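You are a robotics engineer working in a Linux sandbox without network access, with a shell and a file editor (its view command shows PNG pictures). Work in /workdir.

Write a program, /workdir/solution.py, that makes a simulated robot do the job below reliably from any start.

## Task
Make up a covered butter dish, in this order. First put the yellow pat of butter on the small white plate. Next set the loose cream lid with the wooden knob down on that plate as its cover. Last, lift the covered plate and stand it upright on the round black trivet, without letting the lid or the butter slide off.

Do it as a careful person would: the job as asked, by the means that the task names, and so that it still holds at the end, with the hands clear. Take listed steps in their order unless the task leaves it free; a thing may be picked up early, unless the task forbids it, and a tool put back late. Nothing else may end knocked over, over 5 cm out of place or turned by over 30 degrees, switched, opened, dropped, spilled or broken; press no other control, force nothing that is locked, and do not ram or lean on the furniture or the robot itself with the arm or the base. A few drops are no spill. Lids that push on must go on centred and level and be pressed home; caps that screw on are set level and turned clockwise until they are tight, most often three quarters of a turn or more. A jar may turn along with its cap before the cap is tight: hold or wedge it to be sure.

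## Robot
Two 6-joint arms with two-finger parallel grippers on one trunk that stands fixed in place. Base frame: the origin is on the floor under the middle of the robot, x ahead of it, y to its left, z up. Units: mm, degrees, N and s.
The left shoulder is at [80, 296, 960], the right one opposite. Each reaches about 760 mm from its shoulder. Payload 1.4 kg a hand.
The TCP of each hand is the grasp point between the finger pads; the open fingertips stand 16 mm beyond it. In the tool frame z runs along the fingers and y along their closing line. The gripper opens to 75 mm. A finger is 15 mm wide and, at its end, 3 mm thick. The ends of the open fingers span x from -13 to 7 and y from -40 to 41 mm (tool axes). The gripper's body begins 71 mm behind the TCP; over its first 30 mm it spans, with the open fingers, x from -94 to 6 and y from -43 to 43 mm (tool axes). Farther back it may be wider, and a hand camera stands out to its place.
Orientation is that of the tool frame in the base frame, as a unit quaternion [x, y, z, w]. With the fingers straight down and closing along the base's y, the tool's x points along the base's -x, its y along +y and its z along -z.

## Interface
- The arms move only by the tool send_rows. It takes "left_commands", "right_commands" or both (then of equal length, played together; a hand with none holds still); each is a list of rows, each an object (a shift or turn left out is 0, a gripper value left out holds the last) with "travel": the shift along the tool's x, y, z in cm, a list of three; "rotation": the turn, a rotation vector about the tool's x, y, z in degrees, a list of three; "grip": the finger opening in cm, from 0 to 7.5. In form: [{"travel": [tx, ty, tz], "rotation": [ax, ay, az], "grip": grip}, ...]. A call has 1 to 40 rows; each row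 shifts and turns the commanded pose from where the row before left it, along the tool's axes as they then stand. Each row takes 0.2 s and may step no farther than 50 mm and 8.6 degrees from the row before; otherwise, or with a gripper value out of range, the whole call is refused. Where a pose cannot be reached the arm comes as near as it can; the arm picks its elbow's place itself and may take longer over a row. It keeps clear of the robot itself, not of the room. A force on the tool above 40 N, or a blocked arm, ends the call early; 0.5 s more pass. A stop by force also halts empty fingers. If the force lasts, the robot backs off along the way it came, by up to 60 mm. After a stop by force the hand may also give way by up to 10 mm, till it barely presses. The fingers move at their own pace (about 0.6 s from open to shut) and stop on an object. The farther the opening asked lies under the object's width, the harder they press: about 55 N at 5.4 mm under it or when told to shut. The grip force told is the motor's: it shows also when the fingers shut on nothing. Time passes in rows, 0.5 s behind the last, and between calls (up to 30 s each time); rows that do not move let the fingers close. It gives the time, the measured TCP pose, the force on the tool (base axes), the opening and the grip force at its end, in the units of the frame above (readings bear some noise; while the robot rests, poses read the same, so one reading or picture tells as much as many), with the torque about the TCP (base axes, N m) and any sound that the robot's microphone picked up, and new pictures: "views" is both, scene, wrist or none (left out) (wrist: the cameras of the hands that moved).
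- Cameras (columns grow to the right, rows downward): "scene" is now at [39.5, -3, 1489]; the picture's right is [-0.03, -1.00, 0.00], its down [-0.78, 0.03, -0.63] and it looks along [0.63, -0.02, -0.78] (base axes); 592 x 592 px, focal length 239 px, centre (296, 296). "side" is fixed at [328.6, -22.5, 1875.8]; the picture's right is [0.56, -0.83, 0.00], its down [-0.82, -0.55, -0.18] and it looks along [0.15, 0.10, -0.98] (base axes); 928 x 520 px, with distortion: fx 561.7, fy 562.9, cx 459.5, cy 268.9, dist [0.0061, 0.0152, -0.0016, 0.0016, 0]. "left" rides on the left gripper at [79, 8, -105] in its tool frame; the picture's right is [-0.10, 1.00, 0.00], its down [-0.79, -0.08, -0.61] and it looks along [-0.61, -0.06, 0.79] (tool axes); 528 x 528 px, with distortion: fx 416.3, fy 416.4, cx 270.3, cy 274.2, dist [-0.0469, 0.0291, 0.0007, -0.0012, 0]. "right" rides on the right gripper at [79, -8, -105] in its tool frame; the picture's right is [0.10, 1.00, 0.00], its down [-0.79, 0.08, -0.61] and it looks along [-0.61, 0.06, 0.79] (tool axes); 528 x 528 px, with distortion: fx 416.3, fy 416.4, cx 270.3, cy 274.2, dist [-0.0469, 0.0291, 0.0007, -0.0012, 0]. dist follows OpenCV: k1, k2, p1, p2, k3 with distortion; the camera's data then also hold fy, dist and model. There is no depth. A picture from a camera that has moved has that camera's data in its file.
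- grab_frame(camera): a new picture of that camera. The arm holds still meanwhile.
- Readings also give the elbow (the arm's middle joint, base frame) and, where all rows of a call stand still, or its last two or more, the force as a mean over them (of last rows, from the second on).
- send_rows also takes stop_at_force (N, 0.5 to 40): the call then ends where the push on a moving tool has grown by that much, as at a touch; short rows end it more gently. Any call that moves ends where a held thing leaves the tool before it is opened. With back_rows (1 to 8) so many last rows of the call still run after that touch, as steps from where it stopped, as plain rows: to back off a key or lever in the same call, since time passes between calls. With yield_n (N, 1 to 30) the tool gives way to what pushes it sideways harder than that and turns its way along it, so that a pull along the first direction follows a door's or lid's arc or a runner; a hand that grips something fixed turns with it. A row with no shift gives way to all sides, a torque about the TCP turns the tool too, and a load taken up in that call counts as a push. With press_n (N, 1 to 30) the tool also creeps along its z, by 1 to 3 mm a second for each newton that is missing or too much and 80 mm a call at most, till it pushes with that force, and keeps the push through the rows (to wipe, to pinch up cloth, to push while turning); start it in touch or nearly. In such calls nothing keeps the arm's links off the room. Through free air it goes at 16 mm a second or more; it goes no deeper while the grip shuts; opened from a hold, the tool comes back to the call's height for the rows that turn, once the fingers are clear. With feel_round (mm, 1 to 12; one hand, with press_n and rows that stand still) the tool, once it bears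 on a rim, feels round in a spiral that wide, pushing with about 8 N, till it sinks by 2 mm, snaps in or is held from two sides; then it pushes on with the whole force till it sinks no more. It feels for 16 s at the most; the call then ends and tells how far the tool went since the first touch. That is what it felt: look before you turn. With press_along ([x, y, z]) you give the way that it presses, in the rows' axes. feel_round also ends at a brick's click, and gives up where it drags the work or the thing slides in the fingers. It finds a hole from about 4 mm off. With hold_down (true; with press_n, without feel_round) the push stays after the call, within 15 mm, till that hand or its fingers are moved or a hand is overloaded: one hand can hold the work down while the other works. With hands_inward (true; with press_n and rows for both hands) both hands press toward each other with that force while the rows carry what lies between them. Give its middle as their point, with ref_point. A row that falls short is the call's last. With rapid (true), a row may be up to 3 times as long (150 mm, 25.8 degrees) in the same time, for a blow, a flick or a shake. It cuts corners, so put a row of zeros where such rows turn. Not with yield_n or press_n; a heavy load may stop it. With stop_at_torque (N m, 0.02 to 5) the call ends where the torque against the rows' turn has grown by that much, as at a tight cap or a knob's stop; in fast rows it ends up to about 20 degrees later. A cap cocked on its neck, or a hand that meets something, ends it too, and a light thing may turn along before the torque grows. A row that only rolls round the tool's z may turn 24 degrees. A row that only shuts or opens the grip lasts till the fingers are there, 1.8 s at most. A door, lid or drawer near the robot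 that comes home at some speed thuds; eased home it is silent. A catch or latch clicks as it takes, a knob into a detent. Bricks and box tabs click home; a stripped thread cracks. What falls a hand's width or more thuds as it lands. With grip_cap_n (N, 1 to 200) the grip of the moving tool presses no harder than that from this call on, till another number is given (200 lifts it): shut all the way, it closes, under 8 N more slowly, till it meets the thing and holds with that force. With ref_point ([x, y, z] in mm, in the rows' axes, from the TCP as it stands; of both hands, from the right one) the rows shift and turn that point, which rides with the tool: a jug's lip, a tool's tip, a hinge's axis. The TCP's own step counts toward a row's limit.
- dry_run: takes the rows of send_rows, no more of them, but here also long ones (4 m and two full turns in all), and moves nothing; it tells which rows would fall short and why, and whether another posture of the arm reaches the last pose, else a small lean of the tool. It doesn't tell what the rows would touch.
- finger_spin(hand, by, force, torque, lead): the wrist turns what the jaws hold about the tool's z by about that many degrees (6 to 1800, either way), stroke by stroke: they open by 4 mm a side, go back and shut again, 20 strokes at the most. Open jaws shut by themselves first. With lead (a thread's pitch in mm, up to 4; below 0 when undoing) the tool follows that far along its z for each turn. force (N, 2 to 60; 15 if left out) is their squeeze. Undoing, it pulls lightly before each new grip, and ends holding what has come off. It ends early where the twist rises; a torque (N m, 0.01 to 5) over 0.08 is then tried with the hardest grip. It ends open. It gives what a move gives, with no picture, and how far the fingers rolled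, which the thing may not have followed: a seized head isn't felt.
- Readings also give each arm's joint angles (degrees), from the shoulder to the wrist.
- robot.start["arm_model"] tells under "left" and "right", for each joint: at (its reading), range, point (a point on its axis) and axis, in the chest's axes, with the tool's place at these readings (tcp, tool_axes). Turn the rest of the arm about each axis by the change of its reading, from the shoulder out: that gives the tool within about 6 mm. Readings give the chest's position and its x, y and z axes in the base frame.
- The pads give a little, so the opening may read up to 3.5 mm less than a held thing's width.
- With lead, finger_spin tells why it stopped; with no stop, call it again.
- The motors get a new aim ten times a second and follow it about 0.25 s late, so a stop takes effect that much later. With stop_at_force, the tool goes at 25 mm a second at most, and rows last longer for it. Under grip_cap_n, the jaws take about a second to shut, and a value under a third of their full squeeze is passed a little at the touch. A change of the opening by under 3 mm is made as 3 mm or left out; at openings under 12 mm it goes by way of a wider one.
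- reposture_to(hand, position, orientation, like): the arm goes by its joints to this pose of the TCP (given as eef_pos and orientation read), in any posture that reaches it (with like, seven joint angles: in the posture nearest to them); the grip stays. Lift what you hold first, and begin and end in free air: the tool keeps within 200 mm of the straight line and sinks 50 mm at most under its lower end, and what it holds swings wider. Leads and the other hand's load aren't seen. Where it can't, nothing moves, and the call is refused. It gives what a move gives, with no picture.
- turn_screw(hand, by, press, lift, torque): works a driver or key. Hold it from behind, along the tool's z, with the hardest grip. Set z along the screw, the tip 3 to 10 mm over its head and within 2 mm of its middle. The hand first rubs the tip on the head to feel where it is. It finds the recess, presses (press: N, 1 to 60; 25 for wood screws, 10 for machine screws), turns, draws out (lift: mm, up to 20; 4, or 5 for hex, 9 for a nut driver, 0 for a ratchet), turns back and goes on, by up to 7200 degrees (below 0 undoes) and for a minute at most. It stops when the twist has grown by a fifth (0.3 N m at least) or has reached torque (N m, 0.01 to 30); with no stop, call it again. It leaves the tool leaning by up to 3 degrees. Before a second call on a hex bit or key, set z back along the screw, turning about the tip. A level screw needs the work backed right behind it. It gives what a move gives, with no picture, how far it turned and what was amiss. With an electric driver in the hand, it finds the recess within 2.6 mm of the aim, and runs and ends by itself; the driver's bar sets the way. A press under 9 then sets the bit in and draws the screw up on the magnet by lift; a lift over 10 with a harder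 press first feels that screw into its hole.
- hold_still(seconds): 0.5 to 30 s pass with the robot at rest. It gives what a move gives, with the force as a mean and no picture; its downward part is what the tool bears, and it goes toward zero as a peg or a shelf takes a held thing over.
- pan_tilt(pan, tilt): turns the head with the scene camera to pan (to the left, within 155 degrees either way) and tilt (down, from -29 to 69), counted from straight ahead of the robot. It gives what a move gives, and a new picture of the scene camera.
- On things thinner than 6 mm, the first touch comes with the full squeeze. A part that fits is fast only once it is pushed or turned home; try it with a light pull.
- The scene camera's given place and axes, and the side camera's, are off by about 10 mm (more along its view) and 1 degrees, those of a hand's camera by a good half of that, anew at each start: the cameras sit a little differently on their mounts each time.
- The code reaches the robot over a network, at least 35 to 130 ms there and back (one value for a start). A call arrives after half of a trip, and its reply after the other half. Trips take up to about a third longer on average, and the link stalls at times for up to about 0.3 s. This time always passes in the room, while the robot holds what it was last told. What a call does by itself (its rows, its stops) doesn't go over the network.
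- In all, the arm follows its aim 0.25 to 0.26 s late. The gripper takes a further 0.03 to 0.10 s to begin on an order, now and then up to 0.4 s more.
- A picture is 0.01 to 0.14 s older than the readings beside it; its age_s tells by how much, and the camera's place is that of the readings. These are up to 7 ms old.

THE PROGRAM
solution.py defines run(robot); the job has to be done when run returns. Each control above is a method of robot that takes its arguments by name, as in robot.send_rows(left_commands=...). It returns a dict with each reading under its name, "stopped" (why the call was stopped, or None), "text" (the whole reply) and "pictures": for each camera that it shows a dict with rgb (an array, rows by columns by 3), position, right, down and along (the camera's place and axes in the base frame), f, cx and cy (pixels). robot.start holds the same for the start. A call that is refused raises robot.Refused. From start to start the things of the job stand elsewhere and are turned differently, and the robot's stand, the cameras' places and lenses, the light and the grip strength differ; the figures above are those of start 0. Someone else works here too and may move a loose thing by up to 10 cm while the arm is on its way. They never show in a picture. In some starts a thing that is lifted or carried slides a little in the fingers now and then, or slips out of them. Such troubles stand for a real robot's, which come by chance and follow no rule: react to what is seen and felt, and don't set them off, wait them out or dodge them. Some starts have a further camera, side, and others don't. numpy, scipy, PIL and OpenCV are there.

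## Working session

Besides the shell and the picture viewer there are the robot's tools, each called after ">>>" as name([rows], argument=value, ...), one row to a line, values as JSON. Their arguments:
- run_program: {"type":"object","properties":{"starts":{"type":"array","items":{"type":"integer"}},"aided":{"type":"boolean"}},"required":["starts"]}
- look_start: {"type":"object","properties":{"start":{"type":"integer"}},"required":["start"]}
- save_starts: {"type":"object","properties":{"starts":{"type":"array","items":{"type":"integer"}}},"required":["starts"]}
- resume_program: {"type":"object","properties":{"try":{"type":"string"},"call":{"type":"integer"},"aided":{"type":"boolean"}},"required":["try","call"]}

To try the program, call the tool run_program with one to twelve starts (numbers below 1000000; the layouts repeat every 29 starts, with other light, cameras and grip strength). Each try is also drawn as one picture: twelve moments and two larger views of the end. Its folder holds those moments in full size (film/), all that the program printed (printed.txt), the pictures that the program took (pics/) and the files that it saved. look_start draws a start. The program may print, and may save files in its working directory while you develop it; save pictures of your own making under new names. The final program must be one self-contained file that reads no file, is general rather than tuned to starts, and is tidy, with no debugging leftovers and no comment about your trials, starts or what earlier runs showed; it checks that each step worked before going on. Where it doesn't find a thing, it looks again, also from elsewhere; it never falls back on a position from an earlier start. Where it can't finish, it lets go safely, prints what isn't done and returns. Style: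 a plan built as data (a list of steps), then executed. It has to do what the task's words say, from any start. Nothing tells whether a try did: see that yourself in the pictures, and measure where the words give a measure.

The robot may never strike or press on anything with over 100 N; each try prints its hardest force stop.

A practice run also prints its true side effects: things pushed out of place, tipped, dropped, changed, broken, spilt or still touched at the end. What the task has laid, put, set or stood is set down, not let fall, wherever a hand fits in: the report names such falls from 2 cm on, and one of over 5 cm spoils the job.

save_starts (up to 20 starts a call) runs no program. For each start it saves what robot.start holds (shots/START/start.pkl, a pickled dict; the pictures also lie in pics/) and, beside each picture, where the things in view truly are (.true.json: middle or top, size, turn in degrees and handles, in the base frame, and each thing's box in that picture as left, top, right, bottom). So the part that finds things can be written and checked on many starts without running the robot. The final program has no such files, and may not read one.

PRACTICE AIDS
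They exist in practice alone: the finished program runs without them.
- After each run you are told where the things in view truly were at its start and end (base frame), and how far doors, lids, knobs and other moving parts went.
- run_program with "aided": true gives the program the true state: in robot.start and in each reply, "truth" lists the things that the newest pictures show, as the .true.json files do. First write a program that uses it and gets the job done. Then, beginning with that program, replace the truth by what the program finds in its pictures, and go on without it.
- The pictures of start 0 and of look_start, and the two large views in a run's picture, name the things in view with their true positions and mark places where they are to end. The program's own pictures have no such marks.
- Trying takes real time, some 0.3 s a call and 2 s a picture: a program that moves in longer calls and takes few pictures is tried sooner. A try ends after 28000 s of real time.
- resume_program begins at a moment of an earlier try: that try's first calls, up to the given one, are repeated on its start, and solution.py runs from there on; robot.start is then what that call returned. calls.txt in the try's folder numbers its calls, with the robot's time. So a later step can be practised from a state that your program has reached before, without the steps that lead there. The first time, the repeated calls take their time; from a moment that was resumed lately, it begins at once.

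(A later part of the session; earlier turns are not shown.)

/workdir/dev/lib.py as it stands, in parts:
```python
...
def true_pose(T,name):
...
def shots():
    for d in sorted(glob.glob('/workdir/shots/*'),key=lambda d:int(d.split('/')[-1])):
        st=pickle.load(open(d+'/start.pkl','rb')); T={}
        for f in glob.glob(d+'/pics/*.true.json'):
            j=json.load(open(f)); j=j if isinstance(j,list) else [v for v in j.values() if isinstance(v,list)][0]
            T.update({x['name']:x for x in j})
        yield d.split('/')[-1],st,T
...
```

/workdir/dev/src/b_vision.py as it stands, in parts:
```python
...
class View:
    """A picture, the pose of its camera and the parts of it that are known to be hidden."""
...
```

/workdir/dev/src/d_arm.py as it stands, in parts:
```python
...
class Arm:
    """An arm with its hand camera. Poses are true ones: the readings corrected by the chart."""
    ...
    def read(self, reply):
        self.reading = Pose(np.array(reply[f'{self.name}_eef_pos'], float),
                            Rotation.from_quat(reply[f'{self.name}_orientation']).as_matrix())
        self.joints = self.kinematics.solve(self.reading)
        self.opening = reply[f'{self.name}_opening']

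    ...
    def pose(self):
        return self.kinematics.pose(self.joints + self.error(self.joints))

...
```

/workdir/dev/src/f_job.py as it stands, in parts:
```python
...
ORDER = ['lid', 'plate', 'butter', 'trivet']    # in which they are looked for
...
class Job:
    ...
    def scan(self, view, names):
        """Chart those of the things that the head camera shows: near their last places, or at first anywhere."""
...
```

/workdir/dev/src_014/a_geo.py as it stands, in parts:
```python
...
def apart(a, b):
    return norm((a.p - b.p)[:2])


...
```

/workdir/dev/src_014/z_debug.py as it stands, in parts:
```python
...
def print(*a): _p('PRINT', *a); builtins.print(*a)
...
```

```bash
cd /workdir/dev; cat src/e_plan.py src/f_job.py
```

```text
# ---------------------------------------------------------------- the plan

def pinch(point, R, pad=(-1, 0, 7)):
    """The tool pose that has a spot of the finger pads at a point."""
    return Pose(point - R @ pad, R)


# Each kind of grip yields costs, and tool poses about a level thing at the origin.
def grips_on_block(yaw, bearing, sign):
    for lean, face, skew in product((*range(15, 50, 5), 48, 51, 54), range(4), (0, -10, 10, -20, 20)):
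        aside = wrap(yaw + 90 * face + skew - bearing)
        if abs(aside) < 50:
            yield (0.3 * abs(lean - 20) + 0.02 * skew ** 2 + 0.1 * abs(aside),
                   pinch(max(14, lean / 3) * UP, facing(bearing + aside, lean)))


def grips_on_knob(yaw, bearing, sign):
    for lean, skew in product(range(15, 60, 5), (0, -20, 20)):
        yield 0.3 * abs(lean - 20) + 0.2 * abs(skew), pinch(40 * UP, facing(bearing + skew, lean))


def grips_on_rim(yaw, bearing, sign):
    for lean, skew in product((58, 61), (0, -15, 15, -30, 30, -45, 45)):
        rim = 20.7 * UP - 78.7 * toward(bearing + skew)
        yield lean - 58 + 0.2 * abs(skew), pinch(rim, facing(bearing + skew, lean, -90 * sign), (-2, 0, 1))


@dataclass(frozen=True)
class Step:
    words: str
    thing: str
    onto: str | None        # None: the spot on the counter
    within: float           # how near the support's middle the thing has to end
    grips: Callable
    stations: dict          # the fingers' opening at each distance from the grip on the way in
    held: tuple             # the range of the opening with the thing between the fingers
    squeeze: float          # N
    mass: float             # kg
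    height: float           # of the thing over the counter while it is carried
    pace: float             # mm a row while it is carried
    stride: float           # mm from one look at it to the next
    droop: float            # how far it may tip while it is carried
    leeway: tuple           # how far it may be set down short (mm) and leaning (degrees)
    riders: tuple = ()      # what is carried along
    spot: tuple = ()

    def aside(self, spot):
        return replace(self, words=f'set the {self.thing} aside', onto=None, spot=tuple(spot))


PLAN = [
    Step('put the butter on the plate', 'butter', 'plate', within=15, grips=grips_on_block,
         stations={45: 70, 22: 70, 0: 70}, held=(30, 58), squeeze=3.5,
         mass=0.03, height=34, pace=18, stride=130, droop=40, leeway=(5, 10)),
    Step('cover the plate with the lid', 'lid', 'plate', within=10, grips=grips_on_knob,
         stations={45: 46, 22: 46, 0: 46}, held=(6, 25), squeeze=35,
         mass=0.08, height=42, pace=15, stride=130, droop=25, leeway=(0, 4)),
    Step('stand the covered plate on the trivet', 'plate', 'trivet', within=30, grips=grips_on_rim,
         stations={45: 28, 24: 28, 11: 28, 0: 16}, held=(0.5, 9), squeeze=200,
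         mass=0.4, height=31, pace=9, stride=55, droop=9, leeway=(22, 0), riders=('lid', 'butter')),
]
STEPS = {step.thing: step for step in PLAN}


# ---------------------------------------------------------------- carrying it out

# Balls that hold the hand, in the tool frame: x, y, z and radius.
BODY = np.array([[86, 0, -114, 17], [-16, 22, -88, 22], [-16, -22, -88, 22], [-44, 0, -150, 45]])
TIPS = np.array([[0, 38, 8, 8], [0, -38, 8, 8], [-8, 44, -30, 16], [-8, -44, -30, 16]])
LEAST_SCORE = {'trivet': 0.6, 'plate': 0.52, 'lid': 0.48, 'butter': 0.5}
ORDER = ['lid', 'plate', 'butter', 'trivet']    # in which they are looked for
SURVEYS = [(0, 48), (18, 52), (-18, 52)]


@dataclass
class Cargo:
    """What a hand holds."""
    arm: Arm
    step: Step
    taken: Pose     # of the tool as the fingers shut
    seat: Pose      # of the thing in the tool frame then
    hold: Pose      # of the thing in the tool frame now
    riders: dict    # their poses in the thing's frame

    @property
    def origin(self):
        return self.taken.apply(self.seat.p)

    @property
    def pose(self):
        return self.arm.pose @ self.hold

    @property
    def gripped(self):
        return self.step.held[0] < self.arm.opening < self.step.held[1]

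    @property
    def shape(self):
        """The thing's parts; a plate's include the lid on it."""
        cover = SHAPES['lid'] if 'lid' in self.riders else []
        return SHAPES[self.step.thing] + [part._replace(cloud=self.riders['lid'].apply(part.cloud)) for part in cover]

    def aloft(self, tool, level):
        """The tool pose raised or lowered until the thing's lowest point is at this level."""
        return tool.raised(level - (tool @ self.hold).apply(cloud(self.shape))[:, 2].min())

    def check(self, view):
        """See how the thing sits in the fingers: as before, unless another seat fits clearly better."""
        pose, spin = self.pose, 12 if self.step.thing == 'butter' else 1
        fit = view.refine(self.shape, pose, pose, np.diag([1.5, 1.5, 1.5, 1, 1, spin / 4]) ** 2, (8, 6, 4, 3, 2))
        swing, slide = 8 * swings(np.eye(3), self.arm.pose.p, pose.p), np.r_[self.arm.pose.R * [4, 0, 4], np.zeros((3, 3))]
        spread = swing @ swing.T + slide @ slide.T + np.diag([1.5, 1.5, 1.5, 1, 1, spin]) ** 2
        slid = view.search(self.shape, [pose], spread, 12000, 10)[0]
        if slid.merit > fit.score + 0.07:
            fit = slid
        if fit.score > 0.36:
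            self.hold = self.arm.pose.inverse() @ fit.pose
        if not self.gripped:
            raise Setback(f'the {self.step.thing} is not in the fingers')


class Job:
    def __init__(self, robot):
        self.robot, self.chart = robot, Chart()
        self.head = Head(robot, self.chart)
        self.arms = [Arm(robot, self.chart, side) for side in SIDES]
        self.cargo = self.overview = None
        self.homes, self.doubted, self.covered = {}, set(), False

    # Seeing

    def riders(self, name):
        """What stands on a thing, with its pose in that thing's frame."""
        return {other: self.chart.pose(name).inverse() @ self.chart.pose(other)
                for other, (support, within, _) in RESTS.items()
                if support == name == 'plate' and self.chart.gap(other, name) < within}

    def find(self, eye, view, name, places=None):
        """The fit of a thing where it is charted, or else near the given places; None if there is none."""
        near, view.pose = places is None, eye.camera
        seeds = [self.chart.pose(name)] if near else [self.chart.resting(name, np.array(place)) for place in places]
        spread = self.chart.spread(eye, name if near else None, seeds[len(seeds) // 2].p)
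        wander, tipping = (3, 4 if name in self.chart.askew else 1) if near else (35, 2)
        spread += np.diag([wander, wander, 3 * tipping, tipping, tipping, 12 if name == 'butter' else 0.1]) ** 2
        if name == 'butter':
            seeds = [seed @ upright([0, 0, 0], yaw) for seed in seeds for yaw in range(0, 180, 30)]
        sure = np.trace(spread[:3, :3]) < 15 ** 2
        for fit in view.search(SHAPES[name], seeds, spread, *((4000, 6) if sure else (30000, 20))):
            if fit.score > LEAST_SCORE[name] - 0.1 * sure:
                if sure and fit.width > 80 or view.coloured_like(SHAPES[name], fit.pose):
                    return fit
        return None

    def sight(self, eye, view, name, moved=True, along=()):
        """Find a charted thing again. It may have been moved with what it bears; a lid then shows where to."""
        along = {*along, *self.riders(name)}
        if 'lid' in along:
            along.remove('lid')
            if 'lid' not in view.sought:
                self.sight(eye, view, 'lid', moved, {name, *along})
        before = self.chart[name].copy()
        around = before + list(product((-80, 0, 80), repeat=2))
        fit = self.find(eye, view, name) or moved and self.find(eye, view, name, around)
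        if fit:
            self.chart.note(eye, name, fit)
            shift = self.chart[name] - before
            if norm(shift) > 12:
                for other in along:
                    self.chart.put(other, self.chart.pose(other).nudged(np.r_[shift, np.zeros(4)]), 4)
        view.pose = eye.camera
        view.hide(self.chart.pose(name).apply(cloud(SHAPES[name])), 4)
        view.sought.add(name)
        return bool(fit)

    def watch(self, arm, name):
        if not self.sight(arm, arm.look(), name):
            raise Setback(f'the {name} is not where it was')

    def under_cover(self, name):
        if name == 'butter':
            return self.covered and self.chart.gap('lid', 'plate') < 45
        return name == 'trivet' and self.chart.gap('plate', 'trivet') < 45

    def scan(self, view, names):
        """Chart those of the things that the head camera shows: near their last places, or at first anywhere."""
        bases = np.array([arm.kinematics.base[:2] for arm in self.arms])
        grid = [place for place in product(range(360, 880, 85), range(-595, 600, 85))
                if norm(bases - place).min() < 820]
        first, fits = self.head.camera, {}
        for name in ORDER:
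            known = name in self.homes
            places = self.chart[name] + list(product(range(-160, 161, 80), repeat=2)) if known else grid
            fit = fits[name] = self.find(self.head, view, name, places) or known and self.find(self.head, view, name)
            if fit and (name != 'plate' or fits['lid'] and apart(fit.pose, fits['lid'].pose) < 45):
                view.hide(fit.pose.apply(cloud(SHAPES[name])), 1)
        found = [name for name in SHAPES if fits[name] and name in names]
        for name in found:
            pose = self.head.camera @ first.inverse() @ fits[name].pose
            self.chart.note(self.head, name, fits[name]._replace(pose=pose))
            self.homes.setdefault(name, self.chart[name].copy())
        self.overview, view.pose = view, self.head.camera
        return found

    def peer(self, name):
        """Look for a thing with the camera of the nearer hand."""
        point = self.chart.pose(name).p
        arm = min(self.arms, key=lambda arm: norm(point - arm.kinematics.base))
        arm.face(point, point)
        seen = self.sight(arm, arm.look(), name)
        arm.park()
        return seen

    def survey(self):
        """With the arms out of the way, find every thing anew."""
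        for arm in self.arms:
            arm.park()
        missing = ORDER
        for pan, tilt in SURVEYS:
            if not all(map(self.under_cover, missing)):
                found = self.scan(self.head.look(pan, tilt), missing)
                missing = [name for name in missing if name not in found]
        for name in missing:
            if not (self.under_cover(name) or name in self.chart and self.peer(name)):
                raise Setback(f'cannot see the {name}')
            if name == 'butter' and self.under_cover(name):
                self.chart.put(name, self.chart.pose('plate'), 4)

    def other(self, arm):
        return self.arms[1 - self.arms.index(arm)]

    def post_watcher(self, eye, step):
        """Have the idle hand's camera face the place where the thing is to go, and get its bearings."""
        eye.grip(75)
        eye.face(self.site(step), self.chart.pose(step.thing).p)
        view = eye.look()
        for name in ('lid', 'plate', 'trivet'):
            self.sight(eye, view, name, moved=name == step.onto)

    def watch_cargo(self):
        """See how the thing sits in the fingers and where it is to go; tell whether that place was seen."""
        cargo = self.cargo
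        arm, step, eye = cargo.arm, cargo.step, self.other(cargo.arm)
        near = arm.look()
        cargo.check(near)
        if cargo.pose.tilt() > step.droop:
            cargo.hold = cargo.seat
            if norm(cargo.pose.p - self.site(step)) > step.within:
                raise Setback(f'the {step.thing} has tipped in the fingers')
        if not step.onto:
            return True
        far = eye.look()
        for *centre, radius in BODY:
            far.hide(arm.pose.apply(centre) + radius * unit(rounded_block((2, 2, 2), 1) - UP))
        for finger in fingers(arm.opening):
            far.hide(arm.pose.apply(finger), 1)
        if apart(cargo.pose, self.chart.pose(step.onto)) < 170:
            fit = far.search(cargo.shape, [cargo.pose], np.diag([7., 7, 7, 2, 2, 2]) ** 2)[0]
            if fit.score > 0.45:
                self.chart.note_held(eye, arm, cargo.pose, fit)
        for view, camera in ((far, eye.camera), (near, arm.camera)):
            view.pose = camera
            view.hide(cargo.pose.apply(cloud(cargo.shape)))
        return self.sight(eye, far, step.onto) or self.sight(arm, near, step.onto, moved=False)

    # Choosing poses

    def site(self, step):
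        """Where the thing's base is to come."""
        return self.chart.resting(step.thing, self.chart[step.onto] if step.onto else np.array(step.spot)).p

    def room(self, name, spots):
        """The least gap between a thing at each of these spots and the other things."""
        others = [other for other in SHAPES if other in self.chart and other not in (name, *self.riders(name))]
        return np.min([norm(spots - self.chart[other]) - EXTENTS[other][0] for other in others], 0) - EXTENTS[name][0]

    def free_spot(self, name):
        """A bare spot among the things' first places, as near as can be to both arms."""
        shares = np.array([s for s in product(range(7), repeat=len(self.homes)) if sum(s) == 6]) / 6
        spots = np.c_[shares @ list(self.homes.values()), np.full(len(shares), self.chart.counter)]
        radius, view = EXTENTS[name][0], self.overview
        disc = rings([(share * (radius + 10), 0) for share in (.3, .6, .8, 1)], 24)
        pixels = view.project(spots[:, None] + disc)
        colours, shown = view.sample(pixels), view.shows(pixels)
        odd = np.any(np.abs(colours - np.median(colours[shown], 0)) > [.45, .08, .06], -1) & shown
        costs = 3000 * odd.mean(1) + np.max([norm((spots - arm.kinematics.base)[:, :2]) for arm in self.arms], 0)
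        costs += 30 * np.maximum(30 - self.room(name, spots[:, :2]), 0)
        return spots[costs.argmin(), :2]

    def refuge(self):
        """The tool pose that sets the cargo down on the first free spot along the way back."""
        cargo = self.cargo
        spots = np.linspace(cargo.pose.p, cargo.origin, 15)[:, :2]
        for spot in spots[self.room(cargo.step.thing, spots) > 15]:
            tool = self.landing(cargo.arm, cargo.step.aside(spot), cargo.hold)[1]
            if tool is not None:
                return tool
        return cargo.taken

    def clearance(self, tool, step):
        """The least gap between the hand and the counter or a thing that the step does not touch."""
        gaps = [np.min(tool.apply(BODY[:, :3])[:, 2] - BODY[:, 3]) - self.chart.counter]
        for name in SHAPES:
            if name in self.chart and name not in (step.thing, *step.riders):
                touched = name == step.onto or self.chart.gap(name, step.onto) < 45
                balls = BODY if touched else np.r_[BODY, TIPS]
                x, y, z = (tool.apply(balls[:, :3]) - self.chart.pose(name).p).T
                radius, height = EXTENTS[name]
                gaps.append(np.min(np.maximum(np.hypot(x, y) - radius, z - height) - balls[:, 3]))
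        return min(gaps)

    def strain(self, arm, step, tool):
        """The cost of working at a pose; it is infinite where the arm cannot."""
        margin = min(map(arm.margin, (tool, tool.raised(step.height))))
        if margin < 3:
            return np.inf
        return 0.012 * max(40 - margin, 0) ** 2 + 0.1 * max(18 - self.clearance(tool, step), 0) ** 2

    def landing(self, arm, step, hold):
        """The cost and the tool pose for setting a held thing down."""
        point = self.site(step)
        bearing = arm.kinematics.bearing(point)
        out, best = toward(bearing), (np.inf, None)
        for share, skew in product((0, .5, 1), (0, -15, 15, -30, 30, -45, 45)):
            short, lean = share * np.array(step.leeway)
            R = turn(lean * np.cross(out, UP)) @ turn((bearing + skew - heading(hold.R[2])) * UP)
            tool, cost = Pose(point - short * out, R) @ hold.inverse(), 12 * share + 0.15 * abs(skew)
            if cost < best[0]:
                best = cheapest([best, (cost + self.strain(arm, step, tool), tool)])
        return best

    def grasp(self, step, arms):
        """The arm and the tool pose that best serve both taking the thing and setting it down."""
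        pose, best = self.chart.pose(step.thing), (np.inf, None, None)
        yaw = heading((pose.tipping().inverse() @ pose).R[:, 0])
        for arm in arms:
            for cost, grip in step.grips(yaw, arm.kinematics.bearing(pose.p), SIDES[arm.name]):
                tool = pose.tipping() @ grip
                cost += self.strain(arm, step, tool) + 0.1 * norm(tool.minus(arm.pose)[3:]) * (len(arms) == 1)
                if cost < best[0] and arm.margin(tool.backed(45)) > 0:
                    cost += self.landing(arm, step, tool.inverse() @ pose)[0]
                    best = cheapest([best, (cost, arm, tool)])
        if best[1] is None:
            raise Setback(f'no arm can reach far enough to {step.words}')
        return best[1:]

    # Handling

    def lookout(self, arm, tool):
        """A pose over and short of a grip, from which the hand camera sees the thing."""
        poses = [tool.backed(back).raised(up) for back, up in ((110, 15), (90, 25), (70, 35), (50, 45), (45, 20))]
        return next((pose for pose in poses if arm.margin(pose) > 3), tool.backed(45))

    def approach(self, arm, step, tool):
        """Bring the open fingers round a thing by eye; false where it has been moved meanwhile."""
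        first = self.chart.pose(step.thing)

        def goal():
            pose = self.chart.pose(step.thing)
            yaw = (heading(pose.R[:, 0]) - heading(first.R[:, 0]) + 45) % 90 - 45
            return Pose(pose.p, turn(yaw * UP) @ first.R) @ first.inverse() @ tool

        for back, opening in step.stations.items():
            far = back == max(step.stations)
            if abs(opening - arm.opening) > 3:
                arm.grip(opening)
            arm.settle(goal().backed(back + 7), 5, 25 if far else 8, tries=1 if far else 2)
            arm.settle(goal().backed(back), 5 if far else 2, 12 if far else 5, tries=4)
            self.watch(arm, step.thing)
            if norm(goal().backed(back).p - arm.pose.p) > (18 if back > 20 else 7):
                return False
        arm.settle(goal(), 2.5, 5, tries=3)
        return norm(goal().p - arm.pose.p) < 5

    def take(self, step):
        arm, tool = self.grasp(step, self.arms)
        if step.onto:
            self.post_watcher(self.other(arm), step)
        arm.grip(max(40, *step.stations.values()))
        for _ in range(4):
            arm.move(self.lookout(arm, tool))
            before = self.chart.pose(step.thing)
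            self.watch(arm, step.thing)
            tool = self.grasp(step, [arm])[1]
            if apart(before, self.chart.pose(step.thing)) < 30:
                if self.approach(arm, step, tool):
                    break
                arm.move(arm.pose.backed(30), 12)
                tool = self.grasp(step, [arm])[1]
        else:
            raise Setback(f'cannot bring the fingers round the {step.thing}')
        seat = arm.pose.inverse() @ self.chart.pose(step.thing)
        self.cargo = Cargo(arm, step, arm.pose, seat, seat, self.riders(step.thing))
        for name in (step.thing, *self.cargo.riders):
            self.chart.forget(name)
        arm.grip(0, step.squeeze)
        if not self.cargo.gripped:
            raise Setback(f'the fingers missed the {step.thing}')
        arm.load = step.mass, self.cargo.hold.p

    def level(self, goal):
        """The lowest level at which the cargo and the hand pass clear of everything on the way to a goal."""
        cargo = self.cargo
        arm, step = cargo.arm, cargo.step
        way = [arm.between(arm.pose, goal, share) for share in np.linspace(0, 1, 12)]
        levels = max(self.chart.counter + step.height, cargo.origin[2] + 15) + np.arange(0, 32, 8)
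        for level in levels:
            tools = [cargo.aloft(tool, level) for tool in way]
            if all(self.clearance(tool, step) > 14 and arm.margin(tool) > 0 for tool in tools):
                return level
        return levels[0]

    def carry(self):
        """Bring the cargo over its place by eye, and set it down."""
        cargo = self.cargo
        arm, step = cargo.arm, cargo.step

        def landing():
            tool = self.landing(arm, step, cargo.hold)[1]
            if tool is None:
                raise Setback(f'the place for the {step.thing} is out of reach')
            return tool

        level = self.level(landing())
        arm.settle(cargo.aloft(arm.pose, level), 4, step.pace / 2, tries=3)
        for _ in range(16):
            seen = self.watch_cargo()
            goal = cargo.aloft(landing(), level)
            left = apart(goal, arm.pose)
            if left < 8:
                break
            arm.move(arm.between(arm.pose, goal, 1 / np.ceil(left / step.stride)), step.pace)
        if not seen and step.onto not in self.doubted:
            self.doubted.add(step.onto)
            raise Setback(f'the {step.onto} is not where it was')
        arm.settle(landing().raised(11), 2.5, 6)
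        self.watch_cargo()
        if apart(landing(), arm.pose) > 15:
            raise Setback(f'the {step.onto} has been moved')
        arm.set_down(landing())

    def release(self):
        cargo, self.cargo = self.cargo, None
        arm, step, pose = cargo.arm, cargo.step, cargo.pose
        arm.load = arm.EMPTY
        arm.grip(min(arm.opening + 16, step.stations[0]))
        self.chart.put(step.thing, pose, 5)
        for name, seat in cargo.riders.items():
            self.chart.put(name, pose @ seat, 5)
        tool = arm.pose
        arm.move(tool.backed(35), 8)
        arm.move(self.lookout(arm, tool), 20)
        view = arm.look()
        for name in filter(None, (step.thing, step.onto)):
            self.sight(arm, view, name, moved=False)

    def recover(self):
        """After a setback: put down what is still held, and let go."""
        cargo = self.cargo
        if not cargo:
            return
        arm, pace, cargo.hold = cargo.arm, cargo.step.pace, cargo.seat
        try:
            arm.send([{}] * 6)
            if cargo.gripped:
                tool = self.refuge()
                if apart(arm.pose, tool) > 10:
                    level = self.level(tool)
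                    arm.settle(cargo.aloft(arm.pose, level), 4, pace / 2, tries=2)
                    arm.move(cargo.aloft(tool, level), pace)
                arm.set_down(tool)
        finally:
            self.release()

    # The course of the job

    def undone(self, plan):
        """The steps still to do. Once a step is done, those before it are not redone for a few millimetres."""
        left, grace = [], 0
        for step in reversed(plan):
            if self.chart.gap(step.thing, step.onto) < step.within + grace and step.thing not in self.chart.askew:
                grace = 6
            else:
                left.insert(0, step)
        return left

    def prepare(self, step):
        """The step itself, or the setting aside of something that has to come first."""
        on_plate = self.chart.gap('lid', 'plate')
        in_the_way = on_plate < 135 and (step.thing == 'butter' or step.thing == 'lid' and on_plate > 20)
        options = [] if in_the_way else [step]
        options += [STEPS[name].aside(self.free_spot(name)) for name in ('lid' if in_the_way else step.thing, 'plate')]
        for option in options:
            try:
                self.grasp(option, self.arms)
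                return option
            except Setback:
                continue
        raise Setback(f'no arm can reach far enough to {step.words}')

    def execute(self, plan, rounds=14):
        """Look, do the first step that is not yet done, and look again."""
        left = plan
        for spare_rounds in reversed(range(rounds)):
            try:
                self.recover()
                self.survey()
                left = self.undone(plan)
                if not left or spare_rounds < 2:
                    break
                step = self.prepare(left[0])
                self.take(step)
                self.covered = self.covered or step is STEPS['lid']
                self.carry()
                self.release()
            except (Setback, self.robot.Refused) as setback:
                print('Setback:', setback)
        print('Not done: ' + '; '.join(step.words for step in left) if left else 'The covered dish is on the trivet.')


def run(robot):
    Job(robot).execute(PLAN)
```

```bash
cd /workdir/dev; cat toy.py; cat toys.txt; cat src/z_debug.py; cat lib.py brief.sh build.sh; ls ../runs | tail -30
```

```text
"""Toy stand-in for the robot: tests the program's logic offline. usage: toy.py layout event..."""
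import sys,os,glob,pickle,builtins
import lib
from lib import *
COL={'trivet':[(50,50,52)],'plate':[(222,218,200)],'lid':[(205,195,165),(140,95,60)],'butter':[(225,200,120)]}
class Toy:
    class Refused(Exception): pass
    def __init__(s,st,T,events,seed=0):
        s.start=st; s.rng=np.random.default_rng(seed); s.ev=dict(events); s.n=0; s.notes=[]
        s.P={k:true_pose(T,k) for k in SHAPES}; s.K={h:Kinematics(st,h) for h in SIDES}
        s.read={h:readpose(st,h) for h in SIDES}; s.cmd=dict(s.read); s.open={h:75. for h in SIDES}
        s.err={h:s.rng.normal(size=6)*[.4,.5,.7,1.5,1.5,1.5] for h in SIDES}
        s.mount={h:s.read[h].inverse()@given_pose(st['pictures'][h]) for h in SIDES}
        s.head=given_pose(st['pictures']['scene']); s.pt=st['head pan, tilt']; s.held=None; s.lifts={}
    def tool(s,h): return s.K[h].pose(s.K[h].solve(s.read[h])+s.err[h])
    def rest(s,k):
        p=s.P[k].p; z=910; on=lambda o,d: norm((p-s.P[o].p)[:2])<d
        if k=='plate' and on('trivet',70): z=928
        if k=='butter' and on('plate',60): z=s.P['plate'].p[2]+6
        if k=='lid' and on('plate',70): z=s.P['plate'].p[2]+13
        s.P[k]=upright([*p[:2],z],heading(s.P[k].R[:,0]))
        return p[2]-z
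    def riders(s,k): return [o for o in ('butter','lid') if k=='plate' and apart(s.P[o],s.P[k])<60]
    def drop(s):
        h,hs=s.held; s.held=None; s.notes.append(f"{list(hs)[0]} fell {[s.rest(k) for k in hs][0]:.0f}")
    def shift(s,k,d):
        for o in [k]+s.riders(k): s.P[o]=Pose(s.P[o].p+[*d,0],s.P[o].R)
        for o in ('plate','butter','lid'): s.rest(o)
        s.notes.append(f'moved {k}')
    def reply(s,stopped=None,**pics):
        s.n+=1; r={'stopped':stopped,'pictures':pics,'time_s':s.n}
        for h in SIDES: r.update({h+'_eef_pos':s.read[h].p,h+'_orientation':Rotation.from_matrix(s.read[h].R).as_quat(),h+'_opening':s.open[h],h+'_ft_force':np.zeros(3),h+'_gripper_force':0})
        return r
    def send_rows(s,left_commands=None,right_commands=None,**o):
        h='left' if left_commands else 'right'; rows=left_commands or right_commands
        if len(rows)>40 or any(norm(np.array(r.get('travel',[0])))>5 or norm(np.array(r.get('rotation',[0])))>8.6 or not 0<=r.get('grip',0)<=7.5 for r in rows): s.notes.append('REFUSED'); raise s.Refused('rows')
        for r in rows:
            s.cmd[h]=s.cmd[h]@Pose(10*np.array(r.get('travel',[0,0,0.])),turn(r.get('rotation',[0,0,0])))
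            q=s.K[h].solve(s.cmd[h]); now=s.K[h].solve(s.read[h])
            if s.K[h].margin(q)<-12: s.notes.append('SHORT'); s.cmd[h]=s.read[h]; return s.reply('short')
            if s.held and s.held[0]==h and 'plate' in s.held[1]:
                t,ax,pv=s.K[h].chain(q); g=Arm.GIVE*np.sum(ax*np.cross(s.P['plate'].p-pv,-.00981*.4*UP),1)
                floor=928 if apart(s.P['plate'],s.P['trivet'])<70 else 910
                for f in np.linspace(1,0,11):
                    if (s.K[h].pose(q+f*g+s.err[h])@s.held[1]['plate']).p[2]>floor-1: break
                q=q+f*g
            s.read[h]=s.K[h].pose(np.clip(now,q-Arm.FRICTION,q+Arm.FRICTION)); t=s.tool(h)
            if s.held and s.held[0]==h:
                for k,v in s.held[1].items(): s.P[k]=t@v
                k=list(s.held[1])[0]; far=apart(s.P[k],s.org)
                if s.ev.get('slip_'+k,1e9)<far: del s.ev['slip_'+k]; s.drop(); s.open[h]=0; s.cmd[h]=s.read[h]; return s.reply('left the tool')
                if s.ev.get('slide_'+k,1e9)<far:
                    del s.ev['slide_'+k]; d=Pose(np.array([0,0,7.]),turn([0,12,0]) if k!='plate' else turn([0,8,0])); s.held=h,{a:d@b for a,b in s.held[1].items()}; s.notes.append('slid')
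            for k in SHAPES:
                if 'move_'+k in s.ev and norm(t.p-s.P[k].p)<s.ev['move_'+k][2] and not (s.held and k in s.held[1]): s.shift(k,s.ev.pop('move_'+k)[:2])
            if 'grip' in r:
                g=10*r['grip']
                if g>0 and s.held and s.held[0]==h: s.drop()
                s.open[h]=g
                if g==0:
                    pad=t.apply([0,0,5]); d={k:pad-s.P[k].p for k in SHAPES}
                    for k,miss,w in (('lid',norm(d['lid']-40*UP),20.5),('butter',norm(d['butter']-14*UP),38.),('plate',np.hypot(norm(d['plate'][:2])-77,d['plate'][2]-17),2.2)):
                        if miss<9: s.held=h,{o:t.inverse()@s.P[o] for o in [k]+s.riders(k)}; s.open[h]=w; s.org=s.P[k]; break
        return s.reply()
    def shot(s,name,cam,given,hand=None):
        pic=dict(s.start['pictures'][name]); v=View(pic,cam); im=np.full((*v.size[::-1],3),165,np.uint8)
        def fill(pts,c):
            if ((pts-cam.p)@cam.R[:,2]).min()>5: cv2.fillConvexPoly(im,cv2.convexHull((16*v.project(pts)).round().astype(np.int32)),c,cv2.LINE_AA,4)
        for k in sorted(SHAPES,key=lambda k:s.P[k].p[2]+dict(trivet=0,plate=1,butter=2,lid=3)[k]):
            if k=='butter' and apart(s.P[k],s.P['lid'])<30 and s.P['lid'].p[2]-s.P[k].p[2]<12: continue
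            for part,c in zip(SHAPES[k],COL[k]): fill(s.P[k].apply(part.cloud),c)
        if hand:
            for f in fingers(s.open[hand]): fill(s.tool(hand).apply(f),(35,35,35))
        pic.update(rgb=np.clip(im+s.rng.normal(size=im.shape)*2,0,255).astype(np.uint8),position=given.p,right=given.R[:,0],down=given.R[:,1],along=given.R[:,2])
        return s.reply(**{name:pic})
    def grab_frame(s,camera): return s.shot(camera,s.tool(camera)@s.mount[camera],s.read[camera]@s.mount[camera],camera)
    def pan_tilt(s,pan,tilt):
        g=Pose(s.head.p,turn(pan*UP)@turn([0,tilt-s.pt[1],0])@turn(-s.pt[0]*UP)@s.head.R)
        return s.shot('scene',g@Pose(np.array([4,-5,8.]),turn([.5,-.6,.4])),g)
def play(n,events):
    st,T=[(st,T) for m,st,T in shots() if m==n][0]; toy=Toy(st,T,events)
    d=f'/workdir/runs/toy_{n}'; os.makedirs(d,exist_ok=True); os.chdir(d)
    G={}; exec(compile(''.join(open(f).read() for f in sorted(glob.glob('/workdir/dev/src/*.py'))),'solution.py','exec'),G)
    G['Pose']; G['fit_mount']=lambda view,nominal,opening:(nominal,1); G['run'](toy); P=toy.P
    builtins.print(n,events,'calls',toy.n,toy.notes,'gaps',[round(apart(P[a],P[b])) for a,b in (('butter','plate'),('lid','plate'),('plate','trivet'))],'held',bool(toy.held))
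if __name__=='__main__': play(sys.argv[1],eval('dict('+','.join(sys.argv[2:])+')'))
1 move_butter=(60,-60,200)
2 move_plate=(50,70,200)
3 move_lid=(-60,60,150)
4 move_trivet=(-40,80,250)
6 slip_butter=60
7 slip_lid=90
8 slip_plate=120
9 slip_plate=230
10 slip_lid=150
11 slide_butter=50 slide_lid=50 slide_plate=50
12 move_trivet=(30,-70,90)
13 move_plate=(40,-50,60)


# ---- development harness
import builtins, pickle, time, traceback
_OUT = open('out.txt', 'w')
_LOG = []
_T = {}
np.set_printoptions(precision=1, suppress=True, linewidth=200)
def _p(*a): builtins.print(*a, file=_OUT, flush=True)
def _truth(name):
    try:
        if name == 'butter': return np.array(_T['butter pat']['centre']) - [0, 0, 11]
        if name == 'trivet':
            t = _T['trivet']; return np.array(t['top']) - [0, 0, 18] if 'top' in t else np.array(t['centre']) - [0, 0, 9]
        t = _T['side plate' if name == 'plate' else name]
        return np.array(t['centre']) - [0, 0, 10 if name == 'plate' else 22]
    except KeyError: return None
class _Robot:
    def __init__(s, r): s._r, s.start, s.Refused, s.n, s.pic = r, r.start, r.Refused, 0, None
    def __getattr__(s, k):
        def f(**kw):
            rep = getattr(s._r, k)(**kw); s.n += 1
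            d = {a: b for a, b in dict(rep).items() if a != 'text'}
            _LOG.append(('call', s.n, k, kw, d))
            if rep.get('truth') and rep.get('pictures'):
                _T.clear(); _T.update({x['name']: x for x in rep['truth']})
            odd = [(a, b) for a, b in d.items() if 'reach' in a or 'sound' in a or (a == 'stopped' and b)]
            if odd: _p(s.n, '   !!', odd)
            s.last = rep if 'left_eef_pos' in rep else getattr(s, 'last', None)
            return rep
        return f
def _wrap(cls, name):
    def deco(fn):
        orig = getattr(cls, name)
        setattr(cls, name, lambda self, *a, **k: fn(orig, self, *a, **k))
    return deco
@_wrap(Arm, 'move')
def _(orig, self, goal, *a, **k):
    d = goal.p - self.pose.p
    try: orig(self, goal, *a, **k)
    finally:
        r = _R.last; h = self.name; Z = turn(-self.kinematics.bearing(goal.p) * UP); e = self.pose.minus(goal)
        _p(_R.n, ' move', h[0], goal.p.round().astype(int), 'by', (Z @ d).round().astype(int), 'err', Z @ e[:3], f'{norm(e[3:]):.1f}', 'F', Z @ r[h + '_ft_force'], 'w', self.opening, f'm{self.margin(goal):.0f}')
@_wrap(Arm, 'grip')
def _(orig, self, *a, **k):
    orig(self, *a, **k); _p(_R.n, ' grip', a, self.opening, _R.last[self.name + '_gripper_force'], 't', _R.last['time_s'])
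def _name(shape): return [n for n in SHAPES if SHAPES[n][0] is shape[0]][0]
@_wrap(View, 'search')
def _(orig, self, shape, seeds, spread, *a, **k):
    fits = orig(self, shape, seeds, spread, *a, **k); name = _name(shape)
    _LOG.append(('search', _R.n, name, tuple(self.pose), [(tuple(f.pose), f.score) for f in fits[:3]], np.packbits(self.hidden), [tuple(x) for x in seeds], spread, [p.cloud for p in shape]))
    t = _truth(name); f = fits[0]
    _p(_R.n, '   fit', name, len(seeds), f'{f.score:.2f}', '' if self.coloured_like(shape, f.pose) else 'COLOUR ' + ' '.join(str((100 * np.r_[self.tint(p, f.pose)]).round().astype(int)) for p in shape), f.pose.p, f'tilt {f.pose.tilt():.1f}', '' if t is None else f'-true {f.pose.p - t}')
    return fits
@_wrap(Chart, 'note')
def _(orig, self, eye, name, fit):
    before = self.pose(name).p if name in self else None
    orig(self, eye, name, fit); t = _truth(name)
    _p(_R.n, '   note', name, f'{fit.score:.2f}', self.pose(name).p, 'ASKEW' if name in self.askew else '', '' if before is None else f'inn {fit.pose.p - before} {fit.pose.tilt():.1f}', '' if t is None else f'-true {self.pose(name).p - t}', 'err', self[eye.name])
@_wrap(Chart, 'note_held')
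def _(orig, self, eye, arm, expected, fit):
    a = arm.pose.p; orig(self, eye, arm, expected, fit)
    _p(_R.n, '   held', f'{fit.score:.2f}', 'inn', fit.pose.p - expected.p, 'shift', arm.pose.p - a)
for _n in ('take', 'carry', 'release', 'survey'):
    def _mk(n):
        @_wrap(Job, n)
        def _(orig, self, *a, **k):
            _p(_R.n, '==', n, [getattr(x, 'words', '') for x in a]); return orig(self, *a, **k)
    _mk(_n)
@_wrap(Job, 'grasp')
def _(orig, self, step, arms, *a, **k):
    t = time.process_time(); out = orig(self, step, arms, *a, **k); arm, tool = out[:2]
    _p(_R.n, '  grasp', arm.name, tool.p, f'lean {180 - tool.tilt():.0f} skew {wrap(heading(tool.R[:, 2]) - arm.kinematics.bearing(tool.p)):.0f} m{arm.margin(tool):.0f} clear {self.clearance(tool, step):.0f} cpu {time.process_time() - t:.1f}')
    return out
@_wrap(Job, 'watch_cargo')
def _(orig, self, *a, **k):
    out = orig(self, *a, **k); c = self.cargo; t = _truth(c.step.thing); tt = _T.get({'plate': 'side plate'}.get(c.step.thing, c.step.thing), {}).get('tilt')
    _p(_R.n, '   hold', c.hold.p, 'up', c.hold.R[:, 2] * 57.3, 'at', c.pose.p, f'tilt {c.pose.tilt():.1f} ({tt})', '' if t is None else f'-true {c.pose.p - t}', out)
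    return out
_run = run
def print(*a): _p('PRINT', *a); builtins.print(*a)
def run(robot):
    global _R
    _R = _Robot(robot)
    try: _run(_R)
    except Exception: _p(traceback.format_exc()); builtins.print('EXC', traceback.format_exc().splitlines()[-1])
    finally: pickle.dump({'start': robot.start, 'log': _LOG}, open('log.pkl', 'wb'))
import glob,pickle,time,json,os,sys
SRC=''.join(open(f).read() for f in sorted(glob.glob('/workdir/dev/src/[a-y]_*.py')))
exec(SRC)
np.set_printoptions(precision=2,suppress=True,linewidth=170)
def readpose(r,h): return Pose(np.array(r[h+'_eef_pos'],float),Rotation.from_quat(r[h+'_orientation']).as_matrix())
def true_pose(T,name):
    try:
        if name=='butter':
            b=T['butter pat']; k=np.array(b['corners']); e=[k[1]-k[0]+k[2]-k[3],k[2]-k[1]+k[3]-k[0]]
            return upright(np.array(b['centre'])-[0,0,11],heading(max(e,key=lambda x:norm(x[:2]))))
        if name=='trivet':
            t=T['trivet']; return upright(np.array(t['top'])-[0,0,18] if 'top' in t else np.array(t['centre'])-[0,0,9])
        t=T['side plate' if name=='plate' else name]
        return upright(np.array(t['centre'])-[0,0,10 if name=='plate' else 22])
    except KeyError: return None
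def shape_of(e):
    parts=SHAPES[e[2]]+SHAPES['lid']
    return [p._replace(cloud=c) for p,c in zip(parts,e[8])] if len(e)>8 else SHAPES[e[2]]
def draw(v,rgb,items,s=1):
    im=cv2.resize(rgb[...,::-1].copy(),None,fx=s,fy=s,interpolation=cv2.INTER_CUBIC)
    for name,pose,col in items:
        for part,pts,_ in v.outlines(name,pose):
            for p in v.project(pose.apply(pts)):
                if np.abs(p).max()<3000: cv2.circle(im,tuple(((p+.5)*s-.5).round().astype(int)),1,col,-1)
    return im
def shots():
    for d in sorted(glob.glob('/workdir/shots/*'),key=lambda d:int(d.split('/')[-1])):
        st=pickle.load(open(d+'/start.pkl','rb')); T={}
        for f in glob.glob(d+'/pics/*.true.json'):
            j=json.load(open(f)); j=j if isinstance(j,list) else [v for v in j.values() if isinstance(v,list)][0]
            T.update({x['name']:x for x in j})
        yield d.split('/')[-1],st,T
def pic_of(calls,e):
    """The picture that a logged search was made in."""
    for n in (e[1],e[1]-1):
        for pic in calls[n][4]['pictures'].values():
            if norm(np.array(pic['position'])-e[3][0])<70: return n,pic
def view_of(calls,e):
    n,pic=pic_of(calls,e); v=View(pic,Pose(*e[3])); v.hidden=np.unpackbits(e[5])[:v.hidden.size].reshape(v.hidden.shape)
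    return n,v
#!/bin/bash
# usage: brief.sh run pattern
sed 's/  */ /g; s/\[ /[/g; s/ \]/]/g; s/ err \[[^]]*\]$//' /workdir/runs/$1/out.txt | grep -E "$2" | cut -c1-${3:-170}
#!/bin/bash
cd /workdir/dev/src
if [ "$1" = final ]; then cat [a-y]_*.py > /workdir/solution.py; else cat [a-z]_*.py > /workdir/solution.py; fi
python -m py_compile /workdir/solution.py && rm -rf /workdir/__pycache__; wc -l /workdir/solution.py
012_start4
012_start6
012_start7
013_start0
013_start11
013_start12
013_start13
013_start14
013_start9
014_start10
014_start15
014_start16
014_start18
014_start19
014_start2
014_start5
014_start8
toy_0
toy_1
toy_10
toy_11
toy_12
toy_13
toy_2
toy_3
toy_4
toy_6
toy_7
toy_8
toy_9
```

```bash
cd /workdir/dev; python - <<'E'
s=open('toy.py').read()
s=s.replace("np.clip(now,q-Arm.FRICTION,q+Arm.FRICTION)","np.clip(now,q-FR,q+FR)").replace("class Toy:","FR=np.array([.1,.45,.35,.25,.1,.15])\nclass Toy:",1)
open('toy.py','w').write(s)
E
time xargs -P2 -L1 python toy.py < toys.txt 2>&1 | tail -60
```

```text
The covered dish is on the trivet.
1 {'move_butter': (60, -60, 200)} calls 138 ['moved butter', 'butter fell -2', 'lid fell -5', 'plate fell -10'] gaps [2, 3, 6] held False
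The covered dish is on the trivet.
2 {'move_plate': (50, 70, 200)} calls 177 ['moved plate', 'butter fell -5', 'lid fell -5', 'lid fell -3', 'plate fell -9'] gaps [7, 4, 7] held False
The covered dish is on the trivet.
3 {'move_lid': (-60, 60, 150)} calls 146 ['butter fell -5', 'moved lid', 'lid fell -1', 'plate fell -0'] gaps [2, 2, 6] held False
The covered dish is on the trivet.
4 {'move_trivet': (-40, 80, 250)} calls 139 ['butter fell -4', 'lid fell -4', 'moved trivet', 'plate fell -6'] gaps [2, 2, 3] held False
Setback: the right arm was stopped: left the tool
The covered dish is on the trivet.
6 {'slip_butter': 60} calls 159 ['butter fell 35', 'butter fell 1', 'lid fell -4', 'plate fell -10'] gaps [1, 2, 5] held False
Setback: the left arm was stopped: left the tool
The covered dish is on the trivet.
7 {'slip_lid': 90} calls 195 ['butter fell -2', 'lid fell 41', 'lid fell -4', 'lid fell -4', 'plate fell -7'] gaps [1, 3, 5] held False
Setback: the right arm was stopped: left the tool
The covered dish is on the trivet.
8 {'slip_plate': 120} calls 164 ['butter fell -2', 'lid fell -5', 'plate fell 34', 'plate fell -10'] gaps [1, 5, 7] held False
Setback: the right arm was stopped: left the tool
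The covered dish is on the trivet.
9 {'slip_plate': 230} calls 128 ['butter fell -3', 'lid fell -7', 'plate fell 8'] gaps [3, 5, 2] held False
The covered dish is on the trivet.
11 {'slide_butter': 50, 'slide_lid': 50, 'slide_plate': 50} calls 127 ['slid', 'butter fell -2', 'slid', 'lid fell -6', 'slid', 'plate fell -8'] gaps [1, 4, 3] held False
Setback: the right arm was stopped: left the tool
The covered dish is on the trivet.
10 {'slip_lid': 150} calls 211 ['butter fell -2', 'lid fell 32', 'lid fell -6', 'lid fell -4', 'plate fell -8'] gaps [2, 4, 10] held False
The covered dish is on the trivet.
13 {'move_plate': (40, -50, 60)} calls 137 ['moved plate', 'butter fell -1', 'lid fell -3', 'plate fell -11'] gaps [1, 3, 7] held False
The covered dish is on the trivet.
12 {'move_trivet': (30, -70, 90)} calls 184 ['butter fell -3', 'lid fell -2', 'moved trivet', 'plate fell 8', 'plate fell -12'] gaps [1, 2, 4] held False
real	2m40.482s
user	5m10.925s
sys	0m4.372s
```

```bash
cd /workdir/dev; ls ../shots; cat > r1.py <<'E'
from lib import *
class R:
    def __init__(s,st): s.start=st
for n,st,T in shots():
    if int(n)%2!=int(sys.argv[1]): continue
    j=Job(R(st)); v=View(st['pictures']['scene'],j.head.camera)
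    for a in j.arms:
        pass
    t=time.time(); found=j.scan(v,ORDER)
    print(n,{k:int(apart(j.chart.pose(k),true_pose(T,k))) if true_pose(T,k) else '?' for k in found},'missing',[k for k in ORDER if k not in found],f'{time.time()-t:.0f}s',flush=True)
E
(python r1.py 0 > r0.txt & python r1.py 1 > r1.txt; wait); cat r0.txt r1.txt
```

```text
0
1
10
11
12
13
14
15
16
17
18
19
2
3
4
5
6
7
8
9
0 {'trivet': 9, 'plate': 13, 'lid': 14, 'butter': 11} missing [] 2s
2 {'trivet': 23, 'plate': 14, 'butter': 15} missing ['lid'] 2s
4 {'trivet': 4, 'plate': 2, 'lid': 1, 'butter': 5} missing [] 2s
6 {'trivet': 6, 'plate': 2, 'butter': 2} missing ['lid'] 2s
8 {'trivet': 15, 'plate': 11, 'lid': 11, 'butter': 11} missing [] 2s
10 {'trivet': 1, 'plate': 6, 'lid': 8, 'butter': 5} missing [] 2s
12 {'trivet': 14, 'plate': 13, 'lid': 13, 'butter': 11} missing [] 2s
14 {'trivet': 12, 'plate': 8, 'butter': 5} missing ['lid'] 2s
16 {'trivet': 21, 'plate': 20, 'lid': 19, 'butter': 22} missing [] 2s
18 {'trivet': 23, 'plate': 17, 'butter': 9} missing ['lid'] 2s
1 {'trivet': 21, 'plate': 17, 'lid': 17, 'butter': 17} missing [] 2s
3 {'trivet': 3, 'plate': 5, 'lid': 5, 'butter': 7} missing [] 2s
5 {'trivet': 8, 'plate': 9, 'butter': 9} missing ['lid'] 2s
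7 {'trivet': 8, 'plate': 3, 'lid': 1, 'butter': 7} missing [] 2s
9 {'trivet': 8, 'plate': 4, 'lid': 2, 'butter': 5} missing [] 2s
11 {'trivet': 22, 'plate': 16, 'lid': 19, 'butter': 14} missing [] 1s
13 {'trivet': 12, 'plate': 9, 'butter': 10} missing ['lid'] 2s
15 {'trivet': 11, 'plate': 13, 'lid': 13, 'butter': 13} missing [] 2s
17 {'trivet': 11, 'plate': 6, 'lid': 5, 'butter': 3} missing [] 2s
19 {'trivet': 20, 'plate': 21, 'lid': 22, 'butter': 21} missing [] 2s
```

```bash
cd /workdir/dev; ./build.sh
```

```text
1326 /workdir/solution.py
```

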